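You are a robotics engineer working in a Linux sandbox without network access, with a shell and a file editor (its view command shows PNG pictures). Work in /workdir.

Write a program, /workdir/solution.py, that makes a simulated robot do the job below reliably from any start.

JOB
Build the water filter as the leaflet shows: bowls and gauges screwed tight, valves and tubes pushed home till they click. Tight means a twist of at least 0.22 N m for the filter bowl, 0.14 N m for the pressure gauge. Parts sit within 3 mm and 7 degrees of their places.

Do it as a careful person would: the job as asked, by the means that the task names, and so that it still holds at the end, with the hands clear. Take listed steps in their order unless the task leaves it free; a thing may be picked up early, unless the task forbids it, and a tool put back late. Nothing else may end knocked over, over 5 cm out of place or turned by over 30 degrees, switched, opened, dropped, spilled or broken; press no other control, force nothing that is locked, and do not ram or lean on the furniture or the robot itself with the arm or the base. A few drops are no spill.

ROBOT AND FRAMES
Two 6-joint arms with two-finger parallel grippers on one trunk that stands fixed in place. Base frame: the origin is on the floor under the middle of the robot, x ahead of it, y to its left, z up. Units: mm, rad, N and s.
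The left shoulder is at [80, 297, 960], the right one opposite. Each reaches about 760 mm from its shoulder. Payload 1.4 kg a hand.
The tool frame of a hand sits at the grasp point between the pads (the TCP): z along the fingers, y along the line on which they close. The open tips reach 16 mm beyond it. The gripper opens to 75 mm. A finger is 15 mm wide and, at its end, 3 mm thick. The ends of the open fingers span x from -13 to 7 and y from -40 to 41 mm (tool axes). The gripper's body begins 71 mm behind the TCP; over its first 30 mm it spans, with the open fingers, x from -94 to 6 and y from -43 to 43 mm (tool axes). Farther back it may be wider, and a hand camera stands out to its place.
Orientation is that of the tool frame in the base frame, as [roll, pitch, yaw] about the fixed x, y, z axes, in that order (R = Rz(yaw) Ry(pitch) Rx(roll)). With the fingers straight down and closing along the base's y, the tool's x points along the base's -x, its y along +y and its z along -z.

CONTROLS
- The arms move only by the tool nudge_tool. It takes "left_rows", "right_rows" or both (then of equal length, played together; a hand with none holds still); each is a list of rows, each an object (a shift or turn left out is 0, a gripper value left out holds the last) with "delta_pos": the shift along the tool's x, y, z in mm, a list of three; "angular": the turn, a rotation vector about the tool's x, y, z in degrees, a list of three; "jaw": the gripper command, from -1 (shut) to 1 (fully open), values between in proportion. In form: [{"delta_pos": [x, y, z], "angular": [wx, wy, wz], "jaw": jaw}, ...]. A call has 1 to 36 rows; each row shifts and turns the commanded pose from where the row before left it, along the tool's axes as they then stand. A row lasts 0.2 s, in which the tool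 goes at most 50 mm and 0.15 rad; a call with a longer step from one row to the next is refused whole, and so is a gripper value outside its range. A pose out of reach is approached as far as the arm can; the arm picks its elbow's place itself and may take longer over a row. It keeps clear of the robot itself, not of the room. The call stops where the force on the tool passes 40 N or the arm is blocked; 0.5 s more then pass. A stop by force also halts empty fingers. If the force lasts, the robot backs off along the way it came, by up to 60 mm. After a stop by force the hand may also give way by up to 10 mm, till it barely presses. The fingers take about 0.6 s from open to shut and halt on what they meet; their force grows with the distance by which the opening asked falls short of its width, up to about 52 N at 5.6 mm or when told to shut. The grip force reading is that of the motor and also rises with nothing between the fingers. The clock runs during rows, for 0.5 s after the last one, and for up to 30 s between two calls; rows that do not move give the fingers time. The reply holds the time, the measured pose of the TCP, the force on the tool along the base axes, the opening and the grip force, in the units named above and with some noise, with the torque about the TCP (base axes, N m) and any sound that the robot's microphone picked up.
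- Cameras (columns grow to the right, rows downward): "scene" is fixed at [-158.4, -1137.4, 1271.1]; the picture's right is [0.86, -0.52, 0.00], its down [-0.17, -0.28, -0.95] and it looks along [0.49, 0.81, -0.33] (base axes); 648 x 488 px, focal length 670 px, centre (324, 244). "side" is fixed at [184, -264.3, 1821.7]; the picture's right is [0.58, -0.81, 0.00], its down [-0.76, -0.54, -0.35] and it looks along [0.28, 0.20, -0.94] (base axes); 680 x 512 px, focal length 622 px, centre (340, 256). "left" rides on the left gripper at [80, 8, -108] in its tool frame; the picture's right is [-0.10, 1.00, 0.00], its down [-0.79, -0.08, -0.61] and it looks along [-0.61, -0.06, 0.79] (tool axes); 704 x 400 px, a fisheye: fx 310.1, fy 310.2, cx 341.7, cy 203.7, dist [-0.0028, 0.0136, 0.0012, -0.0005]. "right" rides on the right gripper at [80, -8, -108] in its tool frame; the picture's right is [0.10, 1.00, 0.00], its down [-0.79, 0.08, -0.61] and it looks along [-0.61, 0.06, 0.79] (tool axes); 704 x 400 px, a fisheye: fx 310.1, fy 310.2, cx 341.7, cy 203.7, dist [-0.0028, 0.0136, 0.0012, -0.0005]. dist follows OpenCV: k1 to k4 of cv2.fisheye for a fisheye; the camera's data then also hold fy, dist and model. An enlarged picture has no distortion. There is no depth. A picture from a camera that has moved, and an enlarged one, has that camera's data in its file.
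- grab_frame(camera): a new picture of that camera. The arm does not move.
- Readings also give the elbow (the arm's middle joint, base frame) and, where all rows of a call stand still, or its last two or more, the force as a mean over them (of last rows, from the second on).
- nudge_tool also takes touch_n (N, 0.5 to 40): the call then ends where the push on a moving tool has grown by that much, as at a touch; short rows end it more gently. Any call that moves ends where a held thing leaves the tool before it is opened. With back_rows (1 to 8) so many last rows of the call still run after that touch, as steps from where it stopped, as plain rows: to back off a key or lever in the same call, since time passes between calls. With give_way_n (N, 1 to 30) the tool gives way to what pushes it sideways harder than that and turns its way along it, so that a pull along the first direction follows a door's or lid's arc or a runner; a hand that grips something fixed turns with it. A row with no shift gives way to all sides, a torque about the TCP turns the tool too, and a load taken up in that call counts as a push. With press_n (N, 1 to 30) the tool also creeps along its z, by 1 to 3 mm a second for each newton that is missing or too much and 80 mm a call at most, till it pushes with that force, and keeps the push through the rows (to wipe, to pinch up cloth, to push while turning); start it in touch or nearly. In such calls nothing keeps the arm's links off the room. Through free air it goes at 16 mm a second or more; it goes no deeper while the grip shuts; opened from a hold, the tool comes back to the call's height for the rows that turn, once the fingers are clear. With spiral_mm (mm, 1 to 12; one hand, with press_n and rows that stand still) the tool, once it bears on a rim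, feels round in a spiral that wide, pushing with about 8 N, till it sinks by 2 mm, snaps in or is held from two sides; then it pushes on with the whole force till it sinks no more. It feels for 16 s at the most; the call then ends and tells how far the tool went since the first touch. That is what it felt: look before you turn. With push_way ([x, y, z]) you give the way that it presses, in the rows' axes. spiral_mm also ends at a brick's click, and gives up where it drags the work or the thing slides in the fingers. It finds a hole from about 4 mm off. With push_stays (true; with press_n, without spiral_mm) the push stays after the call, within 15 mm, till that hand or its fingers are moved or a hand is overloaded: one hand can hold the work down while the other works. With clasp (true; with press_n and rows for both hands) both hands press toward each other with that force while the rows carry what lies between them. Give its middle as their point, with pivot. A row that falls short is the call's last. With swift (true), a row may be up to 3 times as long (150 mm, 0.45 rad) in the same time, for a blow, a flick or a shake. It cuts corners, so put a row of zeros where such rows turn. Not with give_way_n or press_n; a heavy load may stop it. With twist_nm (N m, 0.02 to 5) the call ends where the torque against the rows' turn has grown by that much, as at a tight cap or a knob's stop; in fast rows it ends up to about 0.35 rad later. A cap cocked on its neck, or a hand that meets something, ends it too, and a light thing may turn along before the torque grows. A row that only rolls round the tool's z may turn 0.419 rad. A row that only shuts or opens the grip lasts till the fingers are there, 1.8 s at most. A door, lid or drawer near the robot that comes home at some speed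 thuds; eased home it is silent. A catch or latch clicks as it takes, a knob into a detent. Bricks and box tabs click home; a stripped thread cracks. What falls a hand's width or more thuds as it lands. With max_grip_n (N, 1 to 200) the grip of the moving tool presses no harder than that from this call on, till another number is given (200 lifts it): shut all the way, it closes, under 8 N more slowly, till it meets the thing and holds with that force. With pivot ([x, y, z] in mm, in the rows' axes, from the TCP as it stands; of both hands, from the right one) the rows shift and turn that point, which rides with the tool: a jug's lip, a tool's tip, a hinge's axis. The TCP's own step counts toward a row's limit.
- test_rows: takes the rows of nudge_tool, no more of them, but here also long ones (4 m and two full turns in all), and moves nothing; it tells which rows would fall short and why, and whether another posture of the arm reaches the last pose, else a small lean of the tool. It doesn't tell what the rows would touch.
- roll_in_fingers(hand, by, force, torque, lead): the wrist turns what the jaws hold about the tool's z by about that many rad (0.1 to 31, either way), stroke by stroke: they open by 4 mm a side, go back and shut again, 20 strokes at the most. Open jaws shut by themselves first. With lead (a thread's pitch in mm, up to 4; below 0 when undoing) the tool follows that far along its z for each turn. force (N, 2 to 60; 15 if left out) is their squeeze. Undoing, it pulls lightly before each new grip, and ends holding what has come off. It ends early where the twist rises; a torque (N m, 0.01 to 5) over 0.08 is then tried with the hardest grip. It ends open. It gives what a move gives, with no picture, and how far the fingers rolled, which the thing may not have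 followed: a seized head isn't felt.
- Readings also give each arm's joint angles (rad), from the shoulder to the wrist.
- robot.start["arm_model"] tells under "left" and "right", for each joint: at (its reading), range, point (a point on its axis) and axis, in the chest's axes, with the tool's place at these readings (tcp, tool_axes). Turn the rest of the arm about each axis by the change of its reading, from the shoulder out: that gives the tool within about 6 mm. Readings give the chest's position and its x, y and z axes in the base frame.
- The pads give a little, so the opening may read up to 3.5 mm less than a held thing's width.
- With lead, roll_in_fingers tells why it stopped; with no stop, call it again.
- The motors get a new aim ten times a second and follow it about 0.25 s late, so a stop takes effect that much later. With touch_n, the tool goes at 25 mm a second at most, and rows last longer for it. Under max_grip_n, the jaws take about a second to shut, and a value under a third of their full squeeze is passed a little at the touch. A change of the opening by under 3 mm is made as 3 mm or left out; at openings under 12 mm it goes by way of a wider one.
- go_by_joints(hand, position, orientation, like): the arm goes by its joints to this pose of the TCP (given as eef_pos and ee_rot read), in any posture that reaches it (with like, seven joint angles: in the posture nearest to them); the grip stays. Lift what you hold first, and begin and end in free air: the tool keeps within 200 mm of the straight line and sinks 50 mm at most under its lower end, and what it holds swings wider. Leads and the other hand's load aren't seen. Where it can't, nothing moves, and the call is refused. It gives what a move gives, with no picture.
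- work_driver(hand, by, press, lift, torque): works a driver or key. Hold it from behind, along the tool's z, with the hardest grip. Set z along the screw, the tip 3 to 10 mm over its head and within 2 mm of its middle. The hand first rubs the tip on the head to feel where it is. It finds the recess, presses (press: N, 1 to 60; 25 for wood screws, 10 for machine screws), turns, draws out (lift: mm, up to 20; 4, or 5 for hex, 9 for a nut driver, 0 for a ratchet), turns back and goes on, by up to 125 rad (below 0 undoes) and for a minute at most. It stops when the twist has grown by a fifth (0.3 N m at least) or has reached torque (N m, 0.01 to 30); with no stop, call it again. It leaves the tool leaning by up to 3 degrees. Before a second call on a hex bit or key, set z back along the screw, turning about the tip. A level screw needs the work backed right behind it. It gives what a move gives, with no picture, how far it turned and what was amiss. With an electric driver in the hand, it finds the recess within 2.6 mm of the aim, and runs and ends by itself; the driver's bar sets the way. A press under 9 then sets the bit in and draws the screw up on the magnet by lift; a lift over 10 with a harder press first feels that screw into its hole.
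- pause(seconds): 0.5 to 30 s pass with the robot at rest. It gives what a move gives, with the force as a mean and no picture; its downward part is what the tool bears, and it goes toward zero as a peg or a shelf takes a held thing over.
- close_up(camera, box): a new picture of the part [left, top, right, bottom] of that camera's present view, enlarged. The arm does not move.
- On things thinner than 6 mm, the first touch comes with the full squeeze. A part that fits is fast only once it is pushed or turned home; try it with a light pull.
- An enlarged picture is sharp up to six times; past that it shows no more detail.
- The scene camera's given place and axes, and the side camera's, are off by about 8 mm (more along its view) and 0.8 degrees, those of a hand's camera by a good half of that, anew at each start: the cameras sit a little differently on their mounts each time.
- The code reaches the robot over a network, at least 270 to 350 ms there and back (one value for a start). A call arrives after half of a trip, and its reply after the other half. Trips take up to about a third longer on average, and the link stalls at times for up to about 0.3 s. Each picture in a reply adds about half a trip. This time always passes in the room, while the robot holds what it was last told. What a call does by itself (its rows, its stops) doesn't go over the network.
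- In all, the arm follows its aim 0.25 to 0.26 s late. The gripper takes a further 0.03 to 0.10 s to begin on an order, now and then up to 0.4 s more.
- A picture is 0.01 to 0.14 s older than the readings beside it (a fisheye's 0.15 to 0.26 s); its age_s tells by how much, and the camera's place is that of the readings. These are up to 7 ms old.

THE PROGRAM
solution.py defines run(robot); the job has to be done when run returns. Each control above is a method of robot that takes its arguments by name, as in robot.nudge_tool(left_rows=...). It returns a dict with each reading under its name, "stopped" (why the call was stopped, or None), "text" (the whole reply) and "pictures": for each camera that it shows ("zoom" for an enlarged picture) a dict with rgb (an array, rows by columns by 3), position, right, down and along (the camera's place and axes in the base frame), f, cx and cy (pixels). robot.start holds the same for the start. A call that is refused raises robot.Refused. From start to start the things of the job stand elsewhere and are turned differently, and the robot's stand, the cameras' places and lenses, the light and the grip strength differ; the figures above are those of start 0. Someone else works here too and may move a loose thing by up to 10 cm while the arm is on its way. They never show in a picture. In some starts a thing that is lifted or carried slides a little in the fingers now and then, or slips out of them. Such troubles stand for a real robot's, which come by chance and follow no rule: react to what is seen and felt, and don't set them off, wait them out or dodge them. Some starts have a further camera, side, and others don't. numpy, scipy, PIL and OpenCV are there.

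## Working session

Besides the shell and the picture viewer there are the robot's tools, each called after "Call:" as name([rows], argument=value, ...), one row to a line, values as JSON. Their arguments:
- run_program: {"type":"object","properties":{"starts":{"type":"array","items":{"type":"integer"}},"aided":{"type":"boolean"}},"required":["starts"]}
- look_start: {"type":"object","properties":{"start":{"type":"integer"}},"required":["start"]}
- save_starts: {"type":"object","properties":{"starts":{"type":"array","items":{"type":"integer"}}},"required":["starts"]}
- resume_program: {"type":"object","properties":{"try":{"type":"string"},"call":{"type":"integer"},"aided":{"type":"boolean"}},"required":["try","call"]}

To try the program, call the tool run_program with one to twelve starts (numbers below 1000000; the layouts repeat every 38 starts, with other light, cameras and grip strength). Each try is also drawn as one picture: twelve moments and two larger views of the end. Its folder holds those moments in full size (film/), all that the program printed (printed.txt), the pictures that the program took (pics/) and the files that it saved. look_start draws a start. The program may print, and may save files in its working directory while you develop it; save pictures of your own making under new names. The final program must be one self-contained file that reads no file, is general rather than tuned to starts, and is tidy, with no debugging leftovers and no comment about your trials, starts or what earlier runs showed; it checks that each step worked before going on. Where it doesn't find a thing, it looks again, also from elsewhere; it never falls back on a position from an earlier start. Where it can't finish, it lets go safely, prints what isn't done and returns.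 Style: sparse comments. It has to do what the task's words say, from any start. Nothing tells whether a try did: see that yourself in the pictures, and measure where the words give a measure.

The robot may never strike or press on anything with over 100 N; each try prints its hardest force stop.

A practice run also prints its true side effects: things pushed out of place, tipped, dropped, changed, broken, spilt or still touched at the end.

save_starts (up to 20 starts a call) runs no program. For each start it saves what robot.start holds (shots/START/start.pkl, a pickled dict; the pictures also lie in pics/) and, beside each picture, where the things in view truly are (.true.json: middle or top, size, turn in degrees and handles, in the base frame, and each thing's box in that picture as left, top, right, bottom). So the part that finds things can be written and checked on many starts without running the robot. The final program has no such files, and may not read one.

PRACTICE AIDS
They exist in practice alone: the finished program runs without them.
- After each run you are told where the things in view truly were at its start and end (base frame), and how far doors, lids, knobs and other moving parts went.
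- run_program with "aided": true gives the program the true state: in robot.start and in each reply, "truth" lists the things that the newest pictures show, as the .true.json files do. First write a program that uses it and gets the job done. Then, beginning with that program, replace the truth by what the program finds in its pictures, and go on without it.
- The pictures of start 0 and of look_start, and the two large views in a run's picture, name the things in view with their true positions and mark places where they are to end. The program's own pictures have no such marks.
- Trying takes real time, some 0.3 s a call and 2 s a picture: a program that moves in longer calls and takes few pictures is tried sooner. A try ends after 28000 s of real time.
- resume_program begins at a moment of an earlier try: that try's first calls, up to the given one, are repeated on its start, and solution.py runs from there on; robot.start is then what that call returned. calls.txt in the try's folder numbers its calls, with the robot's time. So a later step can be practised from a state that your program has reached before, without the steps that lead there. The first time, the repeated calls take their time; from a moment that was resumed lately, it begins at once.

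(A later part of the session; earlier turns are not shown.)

```bash
cd /workdir/dev; cat p6_plan.py p7_hand.py
```

```text
# ---------------------------------------------------------------- choosing grasps

Move = collections.namedtuple('Move', 'cost arm grip heading goal last')


class Seat:
    """Where a part is to end, and heights above that: where it enters its fitting, up to where it then
    slides freely, where it is brought in, and where it is let go."""

    def __init__(self, kind, at, z, entry, free, lift, drop=0.0):
        self.kind, self.T, self.begun, self.part, self.strokes = kind, shift(*at, z), None, None, []
        self.entry, self.free, self.lift, self.drop = entry, free, lift, drop

    @property
    def turns(self):
        return self.strokes[-1][0] if self.strokes else 0.0

    def holds(self, T):
        return norm((T - self.T)[:2, 3]) < 20


def steps():
    """The leaflet's steps, in order."""
    return [[Seat(GASKET, p, DECK, 19.4, 9, 45, drop=9) for p in NECKS],
            [Seat(k, p, NECK_TOP, 15.1, 0, 30) for k, p in zip(CARTRIDGES, NECKS)],
            [Seat(BOWL, p, DECK + 6, 13.4, 8.7, 112, drop=8) for p in NECKS],
            [Seat(GAUGE, p, DECK, 10.8, 5, 26) for p in STUDS],
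            [Seat(k, p, DECK + 4, 15.7, 1, 35) for k, p in zip(VALVES, STUBS)],
            [Seat(k, p, DECK + 34, 18, 2, 48) for k, p in zip(TUBES, STUBS)]]


def penalty(margin, least, poor, good):
    """What a small margin costs: little down to a poor one, then steeply more."""
    want = np.maximum((good - margin) / (good - poor), 0)
    return np.where(margin > least, 3 * want ** 2 + 25 * np.maximum(want - 1, 0), np.inf)


@functools.cache
def possible(kind):
    """Which grasps leave the hand clear of the part itself."""
    free = np.zeros(kind.grasps.shape[:2], bool)
    for k, width in enumerate(kind.widths):
        poses = [(kind.grasps[k], width + 1, 0.2), (kind.grasps[k] @ shift(z=-15), width + SPARE, 1)]
        free[k] = np.all([clearance(apply(T, hand_balls(gap, 0)[:, :3]), hand_balls(gap, 0)[:, 3], [kind.at(np.eye(4))], -1e3) > least
                          for T, gap, least in poses], 0)
    return free


class Planner:
    """Finds the way of a part to its seat, by up to three rests on the bench."""

    def __init__(self, bench, part):
        self.bench, self.part, self.kind = bench, part, part.kind
        steep = np.minimum(abs(self.kind.tilts), abs(np.pi - self.kind.tilts))
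        self.each = (1 + 0.3 * steep ** 2 + 8 * (self.kind.levels > self.kind.height))[:, None]

    def over_bench(self, T):
        free, up = possible(self.kind).copy(), (T @ self.kind.grasps)[..., 2, :]
        for width in np.unique(self.kind.widths):
            balls, some = hand_balls(width + SPARE, 0), self.kind.widths == width
            free[some] &= (up[some] @ np.c_[balls[:, :3], np.ones(len(balls))].T - balls[:, 3]).min(-1) > 0.5
        return free

    def reach(self, T, allowed, lift=30.0):
        """Cost of each hand, grip and heading for the part at T, by the joints alone."""
        cost, tools = np.full((2, *allowed.shape), np.inf), T @ self.kind.grasps[allowed]
        for side, arm in enumerate(self.bench.arms):
            margin = slack(arm.joints(tools))
            some = margin > 0.03
            for way in (shift(z=lift) @ tools[some], tools[some] @ shift(z=-STANDOFF)):
                margin[some] = np.minimum(margin[some], slack(arm.joints(way)) + 0.02)
            snagged = sum((norm(tools[:, :3, 3] - S[:3, 3]) < 70) & (np.sum(tools[:, :3, :3] * S[:3, :3], (1, 2)) > 2.85) for S in arm.snags)
            cost[side][allowed] = penalty(margin, 0.03, 0.1, 0.45) + 3 * snagged
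        return cost

    def crowding(self, T, cost, ways, weight=1.0):
        """Adds the cost of what stands near the hand at T and after these moves (up, back)."""
        for side, arm in enumerate(self.bench.arms):
            bodies = self.bench.bodies(self.part) + [WALL, arm.stand]
            for width in np.unique(self.kind.widths):
                some = np.isfinite(cost[side]) & (self.kind.widths == width)[:, None]
                if some.any():
                    tools = T @ self.kind.grasps[some]
                    room = [clearance(*arm.balls(arm.joints(shift(z=up) @ tools @ shift(z=-back)), width + (SPARE if up == 0 else 0)),
                                      bodies, -4, 12) for up, back in ways]
                    cost[side][some] += weight * penalty(np.min(room, 0), -1.5, 1.5, 10)
        return cost

    def handling(self, T, lift=30.0):
        ways = [(0, 0), (0, STANDOFF / 2), (0, STANDOFF), (lift / 2, 0), (lift, 0)]
        allowed = self.over_bench(T)
        if self.kind is GASKET and T[2, 3] < 20:
            # a ring squashes in the grip, and the fingertips must not meet its rack as they follow
            tips = apply(T @ self.kind.grasps, hand_balls(37, 0)[:, :3])
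            allowed &= clearance(tips, 0, self.bench.furniture, -1e3) > 0
        return self.crowding(T, self.reach(T, allowed, lift), ways)

    def finishing(self, seat):
        cost = self.handling(shift(z=seat.drop) @ seat.T, seat.lift - seat.drop) + 1.5 * self.each
        tilts = self.kind.tilts[:, None]
        # a push should be straight and short; a tube seen end-on and a ring seen edge-on are hard to place
        if self.kind in TUBES:
            cost += 0.06 * (self.kind.levels[:, None] - 48) + 25 * np.maximum(0.15 - tilts, 0)
        return cost + (self.kind in VALVES + TUBES) * 3 * tilts ** 2 + (self.kind is GASKET) * 40 * np.maximum(tilts - 0.45, 0)

    def wrench(self, T):
        """The arm, the first grasp and the clockwise angle of the strokes that best screw the part at T."""
        allowed, ways = self.over_bench(T) & (self.kind.widths == self.kind.widths.min())[:, None], [(0, 0), (0, STANDOFF / 2), (0, STANDOFF)]
        cost = [self.crowding(S, self.reach(S, allowed, 0.0), ways, 6.0) for S in T @ rz(np.array([0, 5, 10]) * DEG)]
        cost, spans = np.stack(cost, -1).reshape(2, -1, 72), np.arange(4, 22)
        worst = np.maximum.accumulate([np.roll(cost, k, -1) for k in range(22)])[spans]
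        total = worst + 90 / spans[:, None, None, None] + 2 * self.each
        span, side, grip, heading = best = np.unravel_index(np.argmin(total), total.shape)
        if np.isinf(total[best]):
            raise Trouble('no way to turn it')
        return self.bench.arms[side], rz(5 * heading * DEG) @ self.kind.grasps[grip, 0], 5 * spans[span] * DEG

    def rests(self, lying, step):
        """Free places to put the part down: poses, their rough costs, and the cost of using them."""
        kind, radius = self.kind, self.kind.widths.max() / 2
        x, y = grid(np.arange(BENCH_X[0] + radius + 22, 200, step), np.arange(-480, 481, step + 10))
        ways = [rz(a) @ rest for rest in kind.rests if abs(rest[2, 2]) < 0.5 for a in HEADINGS[::2]] if lying else [shift()]
        for way in ways:
            allowed = self.over_bench(way) if lying or kind.round else np.repeat(self.over_bench(way).any(1)[:, None], 24, 1)
            axis = np.c_[x, y, 0 * x + 3][:, None] + apply(way, np.outer(np.linspace(0, kind.height, 5), Z)) * [1, 1, 0]
            room = clearance(axis, radius, self.bench.bodies(self.part), -1e3, 60)
            edge = np.minimum(axis[..., 0] - BENCH_X[0], BENCH_Y[1] - abs(axis[..., 1])).min(1)
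            for k in np.flatnonzero((room > 16) & (edge > radius + 20)):
                T = shift(x[k], y[k]) @ way
                cost, price = self.reach(T, allowed), 1 + lying + 20 / room[k] + 40 / edge[k] + 8 * (kind in TUBES)
                for j in range(0, 24, 24 if lying or kind.round else 2):
                    yield T @ rz(HEADINGS[j]), np.where(self.over_bench(way) if j == 0 else possible(kind), np.roll(cost, -j, -1), np.inf), price

    def spare(self, arm):
        """Where the held part can be put down as it is held: where it came from, or else at a free place in easy reach."""
        homes, foot = [] if self.kind in TUBES else [self.part.home], arm.base(arm.x)[:2, 3]
        others = (T @ rz(a) for lying in (False, True)
                  for T, *_ in sorted(self.rests(lying, 60), key=lambda r: r[2] + abs(norm(r[0][:2, 3] - foot) - 400) / 100)
                  for a in HEADINGS[:24 if self.kind.round else 1])
        for T in itertools.chain(homes, others):
            q = arm.joints(shift(z=[0, 30]) @ T @ inv(arm.load[1]))
            if slack(q).min() > 0.03 and clearance(*arm.balls(q), self.bench.obstacles(arm), -4).min() > 0:
                return T
        raise Trouble('no place to put it down')

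    def plan(self, seat):
        """The next move, with the cost of all that remain."""
        def least(cost):
            return cost.min(-1, keepdims=True) if self.kind.round else cost

        spins = np.array([0, 7.5 * DEG][:1 + self.kind.round])
        # a ring that hangs on its neck is only set right, not taken off
        hangs = self.kind is GASKET and seat.holds(self.part.T)
        start, end = np.concatenate([self.handling(self.part.T @ rz(a), 8.0 if hangs else 30.0) for a in spins], -1), self.finishing(seat)
        stages = [([], 4.5), (self.rests(False, 40), 11), (self.rests(True, 90), 18), (self.rests(True, 47), np.inf)]
        poses, costs, prices, exact = [seat.T], [end], [0.0], {0}
        for rests, extra in [([], np.inf)] if hangs else stages:
            for T, cost, price in rests:
                if np.isfinite(cost).any():
                    poses.append(T), costs.append(cost.astype(np.float32)), prices.append(price)
            table = np.array([least(c) for c in costs], np.float32)
            for _ in range(80):
                # onward[n][k]: the least cost from resting at place k, with n more moves at most
                onward = [np.r_[0, [np.inf] * (len(poses) - 1)]]
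                leave = [table[0]]
                for _ in range(3):
                    onward.append(np.r_[0, (table[1:] + self.each + leave[-1]).min((1, 2, 3), initial=np.inf) + prices[1:]])
                    leave.append((table + onward[-1][:, None, None, None]).min(0))
                here, way = least(start), []
                for n in (3, 2, 1, 0):
                    total = here + self.each + leave[n]
                    grip = np.unravel_index(np.argmin(total), total.shape)
                    way.append((total[grip], grip, int(np.argmin(table[(slice(None), *grip)] + onward[n]))))
                    here = table[way[-1][2]]
                    if way[-1][2] == 0:
                        break
                rough = {k for *_, k in way} - exact
                if not rough or np.isinf(way[0][0]):
                    break
                for k in rough:
                    costs[k] = self.handling(poses[k])
                    table[k] = least(costs[k])
                exact |= rough
            total, (side, grip, heading), k = way[0]
            if not rough and total < least(end).min() + extra:
                take, put = (c[side, grip].argmin() if self.kind.round else heading for c in (start, costs[k]))
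                take = np.add.outer(spins, HEADINGS).flat[take]
                return Move(total, self.bench.arms[side], grip, take, poses[k] @ rz(HEADINGS[put] - take), k == 0)
        raise Trouble('no way to take it there')


# ---------------------------------------------------------------- handling

def spun(prior, kind, T):
    """A round part's turn about its own axis does not show; a valve's may be a little off."""
    axis = np.outer(np.r_[0, 0, 0, T[:3, 2]], np.r_[0, 0, 0, T[:3, 2]])
    return (np.eye(6) - axis) @ prior @ (np.eye(6) - axis) + (not kind.round) * (3 * DEG) ** 2 * axis


class Hands(Bench):
    """Takes parts, carries them and puts them down."""

    def refresh(self, arm, part):
        """Looks at a part and its neighbours from above. Returns whether all are where they were."""
        near = [p for p in self.parts if p.T is not None and not p.fitted and norm(p.centre - part.centre) < 170]
        before = [p.centre for p in near]
        self.face(arm, part.centre, 250)
        view = arm.look(corners(part.centre, 150))
        self.review(arm, view)
        for p in sorted(near, key=lambda p: p is part):
            if p.T is not None:
                p.doubt = 3.0
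                self.see(arm, view, p, [p.T], 0.6, 0.7)
        return all(p.T is not None and norm(p.centre - c) < 6 for p, c in zip(near, before))

    def take(self, arm, part, grip, heading):
        kind, grasp, back = part.kind, rz(heading) @ part.kind.grasps[grip, 0], shift(z=-STANDOFF)
        self.use(arm)
        self.travel(arm, arm.joints(part.T @ grasp @ back), min(kind.widths[grip] + SPARE, OPEN))
        part.home = part.T
        for part.doubt in (4.0, 1.5, 1.0):
            arm.settle(part.T @ grasp @ back, 3.0)
            view = arm.look(corners(part.centre, 1.1 * part.radius + 12))
            if not self.see(arm, view, part, [part.T] if part.sure else alike(kind, part.T, view.T[:3, 3]), 0.36):
                part.T = None
            if part.T is None or norm(between(part.home, part.T)[3:]) > 20 * DEG:
                raise Trouble(f'the {kind.name} is not as it was')
            if part.doubt < 4 and norm(between(arm.T, part.T @ grasp @ back)[:3]) < 5:
                break
        self.reach_in(arm, part.T @ grasp)
        arm.grip(kind.force)
        arm.load, part.home, part.T = (part, inv(arm.T) @ part.T), part.T, None
        part.gripped = part.taken = arm.load[1]
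        if not kind.widths[grip] * (0.5 if kind is GASKET else 0.95) - 4 < arm.gap < kind.widths[grip] + 4:
            arm.load = None
            raise Trouble(f'the fingers missed the {kind.name}')
        if not self.at_neck(arm):
            self.lift(arm, self.held(arm)[2, 3] + 1)
            self.check_grip(arm)

    def lift(self, arm, least=0.0):
        """Raises the held part straight up, clear of the manifold's fittings. One that will not come is let go."""
        part, (x, y, z) = arm.load[0], self.held(arm)[:3, 3]
        clear = (100 + 50 * (part.kind is BOWL)) * (MANIFOLD.gap([x, y, 10]) < 0)
        if z < max(clear, least):
            part.fast = bool(arm.line(shift(z=30) @ arm.T, free=False) or self.held(arm)[2, 3] < z + 13)
            if part.fast:
                self.let_go(arm)
                raise Trouble(f'the {part.kind.name} does not come up')
        if self.held(arm)[2, 3] < clear:
            arm.line(shift(z=clear - self.held(arm)[2, 3]) @ arm.T)

    def reach_in(self, arm, goal):
        arm.settle(goal @ shift(z=-14), 2.0)
        arm.settle(goal, 1.2)

    def held(self, arm):
        return arm.T @ arm.load[1]

    def squashed(self, arm):
        return arm.load[0].kind is GASKET and arm.gap < 51

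    def at_neck(self, arm):
        """Whether the hand holds a ring that has sprung round on a neck; lifted far off it, it drops."""
        x, y, z = self.held(arm)[:3, 3]
        return arm.load[0].kind is GASKET and not self.squashed(arm) and norm(np.subtract(NECKS, (x, y))).min() < 20 and z < 66

    def look_held(self, arm, extra=()):
        return arm.look(np.vstack([apply(self.held(arm), part_balls(arm.load[0].kind)[:, :3]), corners(arm.T[:3, 3], 50), *extra]))

    def see_held(self, arm, view, prior=None, least=10):
        """Corrects how the part lies in the fingers. Every fit starts from how it was gripped, lest errors add up."""
        part, pivot = arm.load[0], arm.T[:3, 3]
        view.T, view.contrast = arm.camera(arm.x), 0.01
        if prior is None:
            prior = spread([2, 0.5, 2], [1, 6, 1], arm.T) if part.kind is GASKET else spread([0.8, 0.5, 0.8], [1, 1, 1], arm.T)
        T = arm.T @ part.gripped
        fit = view.fit([part.at(T)], self.bodies() + arm.own()[:1], pivot, spun(prior, part.kind, T))
        if fit.share < 0.4 + 0.015 * norm(fit.step[:3]) or fit.count < least or self.squashed(arm):
            return 0.0
        if part.kind is not GAUGE or norm(fit.step[:3]) > 2:
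            arm.load = part, inv(arm.T) @ motion(fit.step, pivot) @ T
        return fit.share

    def measure_grip(self, arm):
        """Finds out, where the held part shows all round, whether it has slid. Returns whether it was seen."""
        if self.squashed(arm):
            return False
        part, view = arm.load[0], self.look_held(arm)
        close = self.see_held(arm, view, None if part.kind is GASKET else spread([1.5, 1, 1.5], [1.2, 2.5, 1.2], arm.T))
        load = arm.load
        wide = close < 0.9 and self.see_held(arm, view, spread([5, 1, 5], [2, 9, 2], arm.T), 20) > max(close + 0.1, 0.55)
        arm.load = arm.load if wide else load
        part.gripped = arm.load[1]
        return bool(close or wide)

    def check_grip(self, arm):
        self.measure_grip(arm)
        part, now = arm.load
        if norm((inv(now) - inv(part.taken))[:3, 3]) > 6.5:
            raise Trouble(f'the {part.kind.name} has slid in the fingers')

    def let_go(self, arm):
        """Opens the fingers a little and backs them off."""
        arm.relax()
        part = arm.load[0]
        part.T, arm.load = self.held(arm), None
        arm.relax(min(max(arm.gap, part.kind.widths.min()) + SPARE, OPEN))
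        arm.line(arm.T @ shift(z=-STANDOFF))

    def bring(self, arm, T):
        self.travel(arm, arm.joints(T @ inv(arm.load[1])))

    def lower(self, arm, goal, height):
        """Takes the held part's lower end straight to a height above its goal."""
        return arm.line(shift(*(goal[:3, 3] + height * Z - self.held(arm)[:3, 3])) @ arm.T, 4.0, free=False)

    def put_down(self, arm, T):
        part = arm.load[0]
        self.bring(arm, shift(z=30) @ T)
        self.measure_grip(arm)
        arm.settle(shift(z=8) @ T @ inv(arm.load[1]), 1.5)
        self.lower(arm, T, -3)
        self.let_go(arm)
        part.T = part.home = shift(*(part.centre - apply(T, part.middle))[:2]) @ T
        part.fallen = part.askew = False

    def look_over(self, arm, at):
        """Looks at the held part and the manifold round a place, and corrects what is known of both."""
        view = self.look_held(arm, [[(0, np.clip(at[1] + y, -180, 180), DECK) for y in (-120, 120)], corners(at, 60)])
        self.fix(arm, view, at)
        return self.see_held(arm, view)

    def align(self, arm, goal, tolerance=4.0, rise=9.0):
        """Brings the held part to a pose over the manifold."""
        for _ in range(6):
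            arm.settle(goal @ inv(arm.load[1]), tolerance, arm.load[1][:3, 3], rise)
            before = self.held(arm)
            seen = self.look_over(arm, goal[:3, 3] - 20 * Z) or self.measure_grip(arm)
            miss = between(self.held(arm), goal)
            if seen and norm(between(before, self.held(arm))[:3]) < 2 and norm(miss[:2]) < tolerance + 0.5 and norm(miss[3:]) < 3 * DEG:
                return
        if not seen or norm(miss[:2]) > 5:
            raise Trouble('the part could not be lined up')
```

```bash
cd /workdir/dev; cat p8_job.py; echo ------; cat hooks.py droptest.py build.sh devsol.sh sub.py
```

```text
# ---------------------------------------------------------------- the job

# where to try a fitting, in turn: along the camera's line of sight, which is known least well, and across it
TRIES = [spot for r, first in ((1.3, 0), (2.4, 0), (1.3, 0.5), (3.2, 0.5))
         for spot in [(0, 0)] * 2 + [(1.2 * r * np.cos(a), r * np.sin(a)) for a in (first + np.array([0, 3, 1, 4, 2, 5])) * 60 * DEG]]
# pitch, grip force, and the rise of the twist (N m) that counts as tight
THREADS = {BOWL: (3.0, 28.0, 0.26), GAUGE: (1.67, 20.0, 0.16)}


class Job(Hands):
    """Puts each part into its seat."""

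    def __init__(self, robot):
        super().__init__(robot)
        self.steps = steps()

    def poise(self, arm, seat, goal):
        """Lines the held part up just over its fitting."""
        if seat.kind is GASKET:
            for above in range(9, -1, -3):
                if self.squashed(arm):
                    arm.line(shift(z=seat.entry + above) @ goal @ inv(arm.load[1]), 6.0)
                    arm.play([arm.command] * 2)
            if self.at_neck(arm) and arm.squeeze < 15:
                arm.grip(25.0)
            return self.align(arm, shift(z=seat.entry + 4.5) @ goal, rise=4.0)
        arm.settle(shift(z=seat.lift) @ goal @ inv(arm.load[1]), 4.0)
        self.check_grip(arm)
        if seat.kind is BOWL:
            self.align(arm, shift(z=seat.lift - 5) @ goal, 2.2)
        self.align(arm, shift(z=seat.entry + 7) @ goal)

    def enter(self, arm, seat, goal):
        """Lowers the held part into its fitting; where it lands on the rim, it is tried a little aside."""
        depth, ring, look = min(seat.entry - seat.free, 7), seat.kind is GASKET, True
        inside = seat.entry - 0.55 * depth
        for count, (along, across) in enumerate(TRIES, 1):
            if look:
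                self.poise(arm, seat, goal)
            sight = unit((goal - arm.camera(arm.x))[:3, 3] * [1, 1, 0])
            aim = shift(*(along * sight + across * np.cross(Z, sight) + (seat.entry - depth - 2) * Z)) @ goal
            arm.hop(aim @ inv(arm.load[1]), arm.load[1][:3, 3], (depth + 8) * Z, free=False)
            look = ring or count % 8 == 0 or (self.held(arm) - goal)[2, 3] < inside
            if look:
                arm.relax()
                seen = self.look_over(arm, goal[:3, 3]) or not ring or self.measure_grip(arm)
                off = between(goal, self.held(arm))
                raised = off[2] + seat.kind.solids[0].r * norm(off[3:5])
                if seen and off[2] < inside and raised < seat.entry - 1.5 - ring and norm(off[:2]) < 7 and norm(off[3:5]) < 8 * DEG:
                    return
                arm.line(shift(z=seat.entry + 4 - off[2]) @ arm.T, 5.0)
                if ring:
                    self.measure_grip(arm)
        raise Trouble(f'the {seat.kind.name} does not go in')

    def push(self, arm, force):
        """Bears straight down on the held part, and eases off again."""
        lead, ramp = arm.lead(arm.q, arm.load[1][:3, 3], force), np.linspace(0, 1, int(force / 3) + 3)
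        return arm.play([arm.q + u * lead for u in (*ramp[1:], 1, 1, 1, *ramp[-2::-1], 0)], free=False)

    def fit_gasket(self, arm, seat, goal):
        self.enter(arm, seat, goal)
        self.lower(arm, goal, seat.drop - 2)
        self.let_go(arm)

    def fit_cartridge(self, arm, seat, goal):
        self.enter(arm, seat, goal)
        self.lower(arm, goal, -3)
        self.push(arm, 6.0)
        self.let_go(arm)

    def fit_plug(self, arm, seat, goal):
        """A valve or a tube is pushed ever harder till it clicks."""
        self.enter(arm, seat, goal)
        clicks = arm.clicks
        self.lower(arm, goal, seat.free - 1)
        for force in (6, 12, 17, 22, 27, 32, 36):
            self.push(arm, force)
            if arm.clicks > clicks:
                seat.begun.fast = True
                return self.let_go(arm)
        raise Trouble(f'the {seat.kind.name} does not click')

    def fit_threaded(self, arm, seat, goal):
        self.enter(arm, seat, goal)
        self.lower(arm, goal, seat.free - 1)
        self.let_go(arm)
        seat.begun.T, seat.strokes = shift(z=seat.free) @ seat.T, []

    def tighten(self, seat, part):
        """Takes a new hold of a part that stands on its thread, and screws it down."""
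        arm, grasp, angle = Planner(self, part).wrench(part.T)
        self.use(arm)
        self.travel(arm, arm.joints(part.T @ grasp @ shift(z=-STANDOFF)), part.kind.widths.min() + SPARE + 2)
        self.fix(arm, self.look_seat(arm, part), part.centre)
        self.reach_in(arm, part.T @ grasp)
        tight, needed = 0, THREADS[part.kind][2]
        for _ in np.arange(0, 6.5, angle / (2 * np.pi)):
            turns, twist = self.stroke(arm, seat, grasp, angle)
            tight += turns > 2.4 and twist > np.median([t for n, t in seat.strokes if n <= 2.4]) + needed
            if tight == 2:
                arm.line(arm.T @ shift(z=-STANDOFF))
                return arm
            arm.follow([arm.joints(part.T @ rz(-a) @ grasp) for a in np.linspace(angle, 0, 7)[1:]], 30.0)
            arm.settle(part.T @ grasp, 2.0)
        raise Trouble(f'the {part.kind.name} does not get tight')

    def stroke(self, arm, seat, grasp, angle):
        """Grips, turns and opens again; the pads slip once the part is well tight. Returns the turns so far and the twist."""
        part, (pitch, force, _), turns = seat.begun, THREADS[seat.kind], seat.turns + angle / (2 * np.pi)
        axis = apply(inv(grasp), grasp[2, 3] * Z)
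        arm.grip(force * np.clip(1 + 0.3 * (turns - 3.6), 1, 1.5))
        if abs(arm.gap - part.kind.widths.min()) > 6:
            raise Trouble(f'the fingers missed the {part.kind.name}')
        way = [arm.joints(shift(z=-pitch * a / (2 * np.pi)) @ part.T @ rz(-a) @ grasp) for a in np.linspace(0, angle, 7)[1:]]
        aims = [q + arm.lead(q, axis, 2.5) for q in arm.paced(way, 20.0)]
        stopped = arm.play([*aims, aims[-1]], free=False)
        twist = arm.twist(axis)
        arm.relax()
        arm.relax(part.kind.widths.min() + SPARE + 2)
        if stopped:
            raise Trouble(f'the hand was stopped while turning the {part.kind.name}')
        part.T = shift(z=-min(pitch * angle / (2 * np.pi), part.T[2, 3] - seat.T[2, 3])) @ part.T
        seat.strokes.append((turns, twist))
        return turns, twist

    def look_seat(self, arm, part):
        ends = [(0, np.clip(part.centre[1] + y, -180, 180), DECK) for y in (-110, 110)]
        return arm.look(np.vstack([corners(part.centre, part.radius + 10), ends]))

    def check(self, arm, seat, part, high=0.0):
        """Whether the part is seen in its seat, or up to so high above it. If not, it is noted as it was seen, or as lost."""
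        seen = None
        for turn in range(4):
            part.T = shift(z=high / 2) @ seat.T
            if turn or norm(arm.T[:3, 3] - part.centre) > 200:
                self.face(arm, part.centre, 240, 0.3 + turn)
            view = self.look_seat(arm, part)
            if self.fix(arm, view, part.centre):
                view.contrast, prior = 0.01, spread([2.5, 2.5, 2.5 + high / 3], 3) * (1 if turn < 2 else 8)
                fit = view.fit([part], self.bodies(part) + arm.own(), part.centre, spun(prior, part.kind, part.T))
                if fit.share > (0.35 if part.kind is GAUGE else 0.55) and fit.count > 25:
                    seen, rise = motion(fit.step, part.centre) @ part.T, np.clip(fit.step[2], -high / 2, high / 2)
                    if norm(fit.step[:3] - rise * Z) < 3 and norm(fit.step[3:]) < 6 * DEG:
                        part.T = shift(z=rise) @ part.T
                        return True
        part.home, part.T = seat.T, seen
        return False

    def choose(self, seat):
        self.survey()
        loose = [p for p in self.placed(seat.kind) if not p.fitted]
        others = [s for step in self.steps for s in step if s.kind is seat.kind and not s.part]
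        free = [p for p in loose if seat.holds(p.T)] or [p for p in loose if not any(s.holds(p.T) for s in others)]
        for part in sorted(free, key=lambda p: norm(p.centre - seat.T[:3, 3])):
            if part.kind in TUBES and abs(part.T[2, 2]) < 0.5 and part.T[0, 2] < 0:
                # either end of a tube may go in; the nearer one suits the wrist
                part.T = part.T @ shift(z=part.kind.height) @ rx(np.pi)
            with contextlib.suppress(Trouble):
                return part, Planner(self, part).plan(seat)
        raise Trouble(f'no {seat.kind.name} can be taken')

    def place(self, seat):
        """Takes a part to the seat, by way of rests on the bench if need be. Returns the arm that did it."""
        fit = (self.fit_gasket if seat.kind is GASKET else self.fit_cartridge if seat.kind in CARTRIDGES
               else self.fit_threaded if seat.kind in THREADS else self.fit_plug)
        for _ in range(8):
            part, move = self.choose(seat)
            if self.refresh(move.arm, part):
                move = Planner(self, part).plan(seat)
                self.take(move.arm, part, move.grip, move.heading)
                if move.last:
                    seat.begun = part
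                    if not self.at_neck(move.arm):
                        self.bring(move.arm, shift(z=seat.lift) @ move.goal)
                    fit(move.arm, seat, move.goal)
                    return move.arm
                self.put_down(move.arm, move.goal)
        raise Trouble('too many moves')

    def stays(self, arm, seat):
        """Whether an earlier try has left a part at the seat that need not be taken out again."""
        part, threaded = seat.begun, seat.kind in THREADS
        if not part or not seat.holds(part.home if part.T is None else part.T):
            return False
        sound = part.fast or (seat.turns < 6 if threaded else seat.kind not in VALVES + TUBES)
        return self.check(arm, seat, part, seat.free * threaded) and sound

    def fill(self, seat):
        arm = self.arms[int(seat.T[1, 3] < 0)]
        if not self.stays(arm, seat):
            arm = self.place(seat)
        if seat.kind in THREADS:
            arm = self.tighten(seat, seat.begun)
        if not self.check(arm, seat, seat.begun):
            raise Trouble(f'the {seat.kind.name} is not in its seat')
        seat.part, seat.begun.fitted = seat.begun, True
        for arm in self.arms:
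            arm.snags = []

    def withdraw(self):
        """Puts down what a hand holds, and takes the hands off the work."""
        for arm in self.arms:
            arm.snags.append(arm.T)
            with contextlib.suppress(Trouble, self.robot.Refused):
                if arm.load and self.at_neck(arm):
                    self.let_go(arm)
                if arm.load:
                    arm.relax()
                    self.lift(arm)
                    self.put_down(arm, Planner(self, arm.load[0]).spare(arm))
            with contextlib.suppress(Trouble, self.robot.Refused):
                if not arm.load:
                    self.back_off(arm)

    def attempt(self, work, *arguments):
        try:
            work(*arguments)
            return True
        except (Trouble, self.robot.Refused) as trouble:
            print(f'Trying again: {trouble}.')
            self.withdraw()
            return False

    def build(self):
        if not all(any(self.attempt(self.calibrate, arm) for _ in range(3)) for arm in self.arms):
            return
        self.survey()
        self.find_furniture()
        self.surveyed = True
        for step in self.steps:
            for _, seat, _ in itertools.product(range(4), step, range(2)):
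                if not seat.part:
                    self.attempt(self.fill, seat)
            if not all(seat.part for seat in step):
                return

    def park(self):
        for arm in self.arms:
            if arm.load:
                self.let_go(arm)
            self.travel(arm, self.rest_pose(arm))


def run(robot):
    job = Job(robot)
    job.build()
    any(job.attempt(job.park) for _ in range(3))
    left = [seat.kind.name for step in job.steps for seat in step if not seat.part]
    print('Not fitted: ' + ', '.join(left) + '.' if left else 'The water filter is built.')
------
import dv, os, time, pickle, functools
from dv import *
class S: out=None; n=0; calls=0; t0=time.time(); sim=0; truth=None; M=None; pic=None; fits=[]; quiet=False; lastview=None; bench=None
def say(*a): print(f'[{S.calls:4d} {time.time()-S.t0:5.0f}s]',*a,flush=True,file=S.out)
def d6(d): return (np.asarray(d)/[1,1,1,DEG,DEG,DEG]).round(1)
S.known=[]; S.active=None; S.troubles=[]; S.cap=12; S.same=5
def watch():
    if S.M is None or S.bench is None: return
    p=S.active; here=None
    if p is not None:
        a=next((a for a in S.bench.arms if a.load and a.load[0] is p),None)
        here=apply(a.T@a.load[1] if a else p.T if p.T is not None else p.home,p.middle)
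    for t in S.truth:
        c=np.array(t['centre'])-S.M
        old=min((k for k in S.known if k[0]==t['name']),key=lambda k:norm(k[1]-c),default=None)
        if old is not None and norm(old[1]-c)>30: old=None
        if here is not None and p.kind.name in t['name'] and norm(c-here)<35:
            S.known=[k for k in S.known if k is not old]; continue
        if old is None: S.known.append([t['name'],c,t['yaw'],t.get('tilt',0)]); continue
        dy=(t['yaw']-old[2]+180)%360-180
        if norm(old[1]-c)>1.9 or abs(dy)>1.5 or abs(t.get('tilt',0)-old[3])>2:
            say('   NUDGED',t['name'],old[1],'by',c-old[1],'yaw',dy,'tilt',t.get('tilt')); old[1:]=c,t['yaw'],t.get('tilt',0)
class Spy:
    def __init__(s,robot):
        S.out=open('log.txt','a'); s.r=robot; s.start=robot.start; s.Refused=robot.Refused; os.makedirs('rec',exist_ok=True); s.took(robot.start)
    def took(s,r):
        if 'truth' in r:
            S.truth=r['truth']
            g=[t['centre'] for t in r['truth'] if 'gasket' in t['name']]
            if S.M is None and len(g)==3: S.M=np.mean(g,0)*[1,1,0]+[150,0,740]
            watch()
    def __getattr__(s,name):
        def call(**kw):
            r=getattr(s.r,name)(**kw); S.calls+=1; s.took(r)
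            if r.get('stopped'): say('   STOP',name,str(r['stopped'])[:200])
            snd=[l for l in r.get('text','').splitlines() if l and not l.startswith(('left','right','time','chest','stop')) and name!='close_up']
            if snd: say('   TEXT',snd,{k:v for k,v in r.items() if not k.startswith(('left','right','time','chest','text','pictures','truth','stopped'))})
            S.last=r
            if name=='close_up': S.pic=r['pictures']['zoom']
            return r
        return call
@(lambda f:(setattr(Arm,'play',(lambda old:lambda *a,**k:f(old,*a,**k))(Arm.play)),f)[1])
def _trace(old,a,path,gap=None,free=True,**k):
    T0=a.T
    try: return old(a,path,gap,free,**k)
    finally:
        T=a.T; G=a.frames(path[-1])[-1]; b=S.bench; who=sys._getframe(2).f_code.co_name
        fr=sys._getframe(2); names=[]
        while fr and len(names)<3:
            if '/p' in fr.f_code.co_filename[-20:]: names.append(fr.f_code.co_name)
            fr=fr.f_back
        room=clearance(*a.balls(a.q[None]),b.bodies(S.active),-10)[0] if b else 0
        with open('trace.txt','a') as f: print(S.calls,a.name[0],'<'.join(names),len(path),'at',T[:3,3].round(1),'moved',d6(between(T0,T)),'short',d6(between(T,G)),rel(a),'room %.1f'%room,'q',a.q.round(2),file=f)
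def flush():
    if S.lastview is None: return
    v,meta=S.lastview; S.lastview=None
    meta['fits']=S.fits; S.fits=[]; meta['T1']=v.T; meta['balance']=v.balance
    pickle.dump(meta,open(f'rec/{meta["n"]:04d}.pkl','wb'))
def hook(cls,name):
    def deco(f):
        old=getattr(cls,name); setattr(cls,name,lambda *a,**k: f(old,*a,**k)); return f
    return deco
@hook(Arm,'look')
def _(old,arm,*a,**k):
    flush(); v=old(arm,*a,**k); p=S.pic
    S.lastview=v,dict(n=S.calls,pic={k:x for k,x in p.items() if k!='rgb'},jpg=cv2.imencode('.jpg',p['rgb'][:,:,::-1],[cv2.IMWRITE_JPEG_QUALITY,96,cv2.IMWRITE_JPEG_SAMPLING_FACTOR,cv2.IMWRITE_JPEG_SAMPLING_FACTOR_444])[1],
        T0=v.T,hand=arm.name,tool=arm.T,gap=arm.gap,truth=S.truth,M=S.M,q=arm.q,x=arm.x,P=arm.P,parts=[(q.kind.name,q.T,q.fitted) for q in S.bench.parts] if S.bench else None)
    return v
@hook(View,'fit')
def _(old,v,bodies,others,pivot,prior,*a,**k):
    F=old(v,bodies,others,pivot,prior,*a,**k)
    P,s,pa,pb=v.edges([b.at(motion(F.step,pivot)@b.T) for b in bodies],others)
    name=next((k.name for k in KINDS if k.solids is bodies[0].solids),'manifold' if bodies[0].solids is MANIFOLD.solids else 'other')
    if len(P):
        off,like,n=v.offsets(P,s,pa,pb,3); S.fits.append((name,F.share,F.count,v.pixel(P).astype(np.float32),(abs(off)<1.3+v.f/1500)&(like>0.35)))
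    if not S.quiet: say(f'      fit {name} share {F.share:.2f} n {F.count} step',d6(F.step),'sd',d6(np.sqrt(np.diag(prior))),f'f {v.f:.0f}')
    return F
KINDS=[GASKET,BOWL,GAUGE,*CARTRIDGES,*VALVES,*TUBES]
def compare(part):
    if S.truth is None or S.M is None or part.T is None: return ''
    c=apply(part.T,[0,0,part.kind.height/2]); ts=[t for t in S.truth if part.kind.name in t['name']]
    if not ts: return 'no truth'
    t=min(ts,key=lambda t:norm(np.array(t['centre'])-S.M-c))
    return f"err {(c-(np.array(t['centre'])-S.M)).round(1)} yaw {np.arctan2(part.T[1,2],part.T[0,2])/DEG:.0f}/{t['yaw']} tilt {np.arccos(np.clip(part.T[2,2],-1,1))/DEG:.1f}/{t['tilt']}"
@hook(Bench,'see')
def _(old,b,arm,view,part,*a,**k):
    r=old(b,arm,view,part,*a,**k); say('   see',part.kind.name,r,(part.centre.round(1),compare(part)) if r else ''); return r
@hook(Bench,'__init__')
def _(old,b,*a): old(b,*a); S.bench=b
@hook(Bench,'route')
def _(old,b,*a):
    t=time.time(); r=old(b,*a)
    if time.time()-t>3: say('   route',len(r),f'{time.time()-t:.1f}s')
    return r
def state(arm): return ' '.join(f'{n} {(arm.x[s]/([1,1,1,DEG,DEG,DEG] if n in("base","mount") else DEG)).round(2)}' for n,s in dict(base=BASE,off=OFFSET,sag=SAG,lash=LASH,mount=MOUNT).items())
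import io
REG=[*KINDS,*[k.solids for k in KINDS],*[k.hull for k in KINDS],MANIFOLD,LEAFLET.solids,LEAFLET.hull,RACK.solids,HOLDER.solids]
def save(b):
    class P(pickle.Pickler):
        def persistent_id(s,o):
            if isinstance(o,Spy): return -1
            return next((i for i,r in enumerate(REG) if r is o),None) if isinstance(o,(list,Body)) else None
    for a in b.arms: a.reply={k:v for k,v in a.reply.items() if k!='pictures'}
    with open(f'state{S.calls:04d}.pkl','wb') as f: P(f).dump((b,S.calls,S.M))
def restore(path,robot=None):
    class U(pickle.Unpickler):
        def persistent_load(s,i): return robot if i==-1 else REG[i]
    b,S.calls,S.M=U(open(path,'rb')).load(); S.bench=b
    for p in b.parts:
        Body.__init__(p,p.kind.solids,p.T,p.kind.hull)
        if not hasattr(p,'home'): p.home=p.kind.rests[0]
        if not hasattr(p,'fast'): p.fast=False
        if not hasattr(p,'fallen'): p.fallen=p.askew=False
        if not hasattr(p,'taken'): p.taken=p.gripped
    for a in b.arms:
        if not hasattr(a,'snags'): a.snags=[]
        if not hasattr(a,'drift'): a.drift=0.0
        if not hasattr(a,'skews'): a.skews=[]
        if not hasattr(a,'borne'): a.borne=a.squeeze=0
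    for s in sum(getattr(b,'steps',[]),[]):
        if not hasattr(s,'strokes'): s.strokes,s.begun=[],s.part
    if not hasattr(b,'surveyed'):
        b.surveyed=True; b.steps=steps()
        for a in b.arms: a.clicks=0
        for st in b.steps:
            for s in st: s.part=next((p for p in b.parts if p.fitted and p.kind is s.kind and norm(p.T[:3,3]-s.T[:3,3])<9),None)
    return b

def resume(robot,run):
    spy=Spy(robot); b=restore(run if run.endswith('.pkl') else sorted(glob.glob(f'/workdir/runs/{run}*/state*.pkl'))[-1],spy)
    b.__class__=globals().get('Job',Hands); return b
def rel(arm):
    r=arm.reply; n=arm.name
    return f"F {np.round(r[n+'_contact_force'],1)} M {np.round(r[n+'_torque'],2)} gap {r[n+'_finger_gap']:.1f} grip {r[n+'_grasp_force']:.1f}"
def held(arm):
    p,G=arm.load; T=arm.T@G; q=Part(p.kind); q.T=T
    return f'held at {T[:3,3].round(1)} lean {(T[:2,2]/DEG).round(1)} '+compare(q)
def snap(arm,points):
    v=arm.look(points); return v

@hook(Arm,'grip')
def _(old,arm,*a,**k):
    r=old(arm,*a,**k); say('   grip',rel(arm)); return r
@hook(Arm,'settle')
def _(old,arm,goal,tol=1.0,point=(0,0,0),*a,**k):
    n=S.calls; r=old(arm,goal,tol,point,*a,**k)
    if S.calls>n and not S.quiet: say(f'      settle {S.calls-n} calls tol {tol} left',d6(between(arm.T@shift(*point),goal@shift(*point))))
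    return r
@hook(Hands,'see_held')
def _(old,b,arm,*a,**k):
    r=old(b,arm,*a,**k); say('   see_held',r,held(arm)); return r

def truth_of(b,arm,part):
    if S.truth is None: return ''
    c=part.centre if part.T is not None else apply(arm.T@arm.load[1],part.middle)
    ts=[t for t in S.truth if part.kind.name in t['name']]
    if not ts: return 'no truth'
    t=min(ts,key=lambda t:norm(np.array(t['centre'])-S.M-c)); return f"TRUE {np.array(t['centre'])-S.M} yaw {t['yaw']} tilt {t['tilt']}"

def old_state(b):
    for a in b.arms: a.x[2]+=1.0
    for p in b.parts:
        if p.T is not None: p.T=shift(z=1.0)@p.T
@hook(Planner,'plan')
def _(old,p,seat):
    t=time.time(); m=old(p,seat); k=p.kind
    say(f'plan {k.name} at {p.part.centre.round()} c{m.cost:.1f} {m.arm.name} h{k.levels[m.grip]:.0f} t{k.tilts[m.grip]/DEG:.0f} {m.heading/DEG:.0f}','seat' if m.last else f'rest {m.goal[:3,3].round()} {m.goal[2,2]:.0f}',f'{time.time()-t:.1f}s'); return m
@hook(Arm,'hop')
def _(old,arm,goal,point,back,**k):
    r=old(arm,goal,point,back,**k)
    if k or getattr(S,'hops',0): say('   peck' if k else '   hop',d6(between(goal@shift(*point),arm.T@shift(*point))),f'el {arm.q[2]:.2f}',rel(arm) if k else '')
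    return r
@hook(Hands,'lower')
def _(old,b,arm,goal,h,*a):
    r=old(b,arm,goal,h,*a); say(f'   lower to {h:.1f} got',(b.held(arm)[:3,3]-goal[:3,3]).round(1),rel(arm)); return r
@hook(Arm,'twist')
def _(old,arm,*a):
    r=old(arm,*a); say(f'   twist {r:.2f}',rel(arm)); return r
@hook(Job,'check')
def _(old,b,arm,seat,part,*a):
    r=old(b,arm,seat,part,*a); q=Part(part.kind); q.T=seat.T
    say('check',part.kind.name,r,None if part.T is None else d6(between(seat.T,part.T)),truth_of(b,arm,q),'want',apply(seat.T,[0,0,part.kind.height/2])); return r
@hook(Job,'fill')
def _(old,b,seat):
    try: return old(b,seat)
    finally: save(b)
def feet(name):
    return [(np.round(np.array(t['centre'][:2])-S.M[:2]).tolist(),t['foot_top_z'][0]-740,t['yaw'],t['tilt']) for t in S.truth if name in t['name'] and t['foot_top_z'][0]>760 and np.hypot(*(np.array(t['centre'][:2])-S.M[:2]))<200]

@hook(Job,'push')
def _(old,b,arm,f):
    r=old(b,arm,f); say('   push',f,'z %.1f'%b.held(arm)[2,3],rel(arm)); return r
@hook(Job,'attempt')
def _(old,b,work,*a):
    def w(*a):
        try: return work(*a)
        except Exception as t: say('TROUBLE',type(t).__name__,t); raise
    r=old(b,w,*a)
    if not r:
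        save(b); S.troubles.append(sum(bool(s.part) for st in b.steps for s in st))
        if len(S.troubles)>=S.cap or S.troubles.count(S.troubles[-1])>=S.same: say('ABORT'); raise Abort()
    return r
@hook(Job,'find_furniture')
def _(old,b):
    old(b); b.surveyed=True; say('surveyed; lost',[p.kind.name for p in b.lost()]); save(b)
@hook(Hands,'put_down')
def _(old,b,arm,T):
    p=arm.load[0]; old(b,arm,T); say('put',p.kind.name,p.centre.round(1)); save(b)
@hook(Job,'enter')
def _(old,b,arm,seat,goal):
    n=S.calls; save(b); old(b,arm,seat,goal); say('entered',seat.kind.name,S.calls-n,'calls')
def carry_on(b):
    try:
        for step in b.steps:
            for _, seat, _ in itertools.product(range(4), step, range(2)):
                if not seat.part: b.attempt(b.fill, seat)
            if not all(seat.part for seat in step): break
        b.attempt(b.park); say('LEFT',[s.kind.name for st in b.steps for s in st if not s.part])
    except Abort: pass
    finally: flush()
def whole(robot,upto=None):
    S.quiet=True
    if upto: old=dv.steps; dv.steps=lambda: old()[:upto]
    try: dv.run(Spy(robot)); say('LEFT',[s.kind.name for st in S.bench.steps for s in st if not s.part])
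    except Abort: pass
    finally: flush()

@hook(Hands,'take')
def _(old,b,arm,part,*a):
    S.active=part; return old(b,arm,part,*a)

@hook(Planner,'wrench')
def _(old,p,T):
    t=time.time(); a,g,s=old(p,T); say(f'wrench {a.name} z',g[:3,2].round(2),f'span {s/DEG:.0f} {time.time()-t:.1f}s'); return a,g,s

@hook(Job,'choose')
def _(old,b,seat):
    try: r=old(b,seat); S.none=0; return r
    except Trouble:
        S.none=getattr(S,'none',0)+1
        if S.none>=2: say('ABORT'); save(b); raise Abort()
        raise
class Abort(Exception): pass
from hooks import *
def anytake(b,p):
    P=Planner(b,p); c=P.handling(p.T)+P.each; side,g,h=np.unravel_index(np.argmin(c),c.shape)
    if np.isinf(c.min()): raise Trouble('no grip')
    arm=b.arms[side]; say(f'anytake {p.kind.name} c{c.min():.1f} {arm.name} h{p.kind.levels[g]:.0f} t{p.kind.tilts[g]/DEG:.0f} {h*15}')
    if not b.refresh(arm,p):
        b.survey(); 
        if p.T is None: raise Trouble('lost')
        return anytake(b,p)
    b.take(arm,p,g,HEADINGS[h]); return arm
def drop(b,arm,p,at,rng):
    for k in range(300):
        T=b.held(arm); c=apply(T,p.middle)
        T=shift(*at[:2])@rz(rng.normal(0,0.2+k/100))@rx(rng.normal(0,.35))@ry(rng.normal(0,.35))@shift(*-c)@T
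        T=shift(z=at[2]-apply(T,part_balls(p.kind)[:,:3])[:,2].min())@T
        q=arm.joints(T@inv(arm.load[1]))
        if slack(q)>0.15 and b.room(arm,q[None],OPEN)[0]>3: break
    else: raise Trouble('no drop pose')
    b.travel(arm,q); p.home,p.fallen,arm.load=b.held(arm),True,None
    arm.relax(OPEN); arm.relax(); say('DROPPED',p.kind.name,at); b.back_off(arm); n=S.calls
    b.survey(); say('FOUND' if p.T is not None else 'NOTFOUND',p.kind.name,S.calls-n,'calls',p.askew,(p.centre.round(),compare(p)) if p.T is not None else '')
def droptest(robot,jobs,seed=0):
    S.quiet=True; S.cap=S.same=99; b=Job(Spy(robot)); rng=np.random.default_rng(seed)
    for a in b.arms: b.attempt(b.calibrate,a)
    b.survey(); b.find_furniture()
    for kind,ats in jobs:
        p=max(b.placed(kind),key=lambda p:-abs(p.centre[1]))
        for at in ats+[None]:
            def work():
                b.survey()
                if p.T is None: raise Trouble('lost')
                arm=anytake(b,p); say('TAKEN',held(arm))
                if at is None: p.home=shift(0,0,-100); b.put_down(arm,Planner(b,p).spare(arm))
                else:
                    s=np.sign(b.held(arm)[1,3]); drop(b,arm,p,np.array([at[0],at[1]*s,at[2]]),rng)
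            if not (b.attempt(work) or p.T is None and p.fallen or b.attempt(work)): break
            if p.T is None: b.parts.remove(p); break
    flush()
#!/bin/bash
cat /workdir/dev/p[0-8]*.py > /workdir/solution.py; wc -l /workdir/solution.py
#!/bin/bash
cat > /workdir/solution.py <<'F'
import sys
sys.path.insert(0,'/workdir/dev')
from hooks import *
def run(robot): whole(robot)
F
def sub(f,a,b,n=1):
    s=open(f).read(); assert s.count(a)>=1,(f,a); open(f,'w').write(s.replace(a,b) if n==0 else s.replace(a,b,n))
def cut(f,a,b,new):
    s=open(f).read(); i=s.index(a); j=s.index(b,i+1) if b else len(s); open(f,'w').write(s[:i]+new+s[j:])
```

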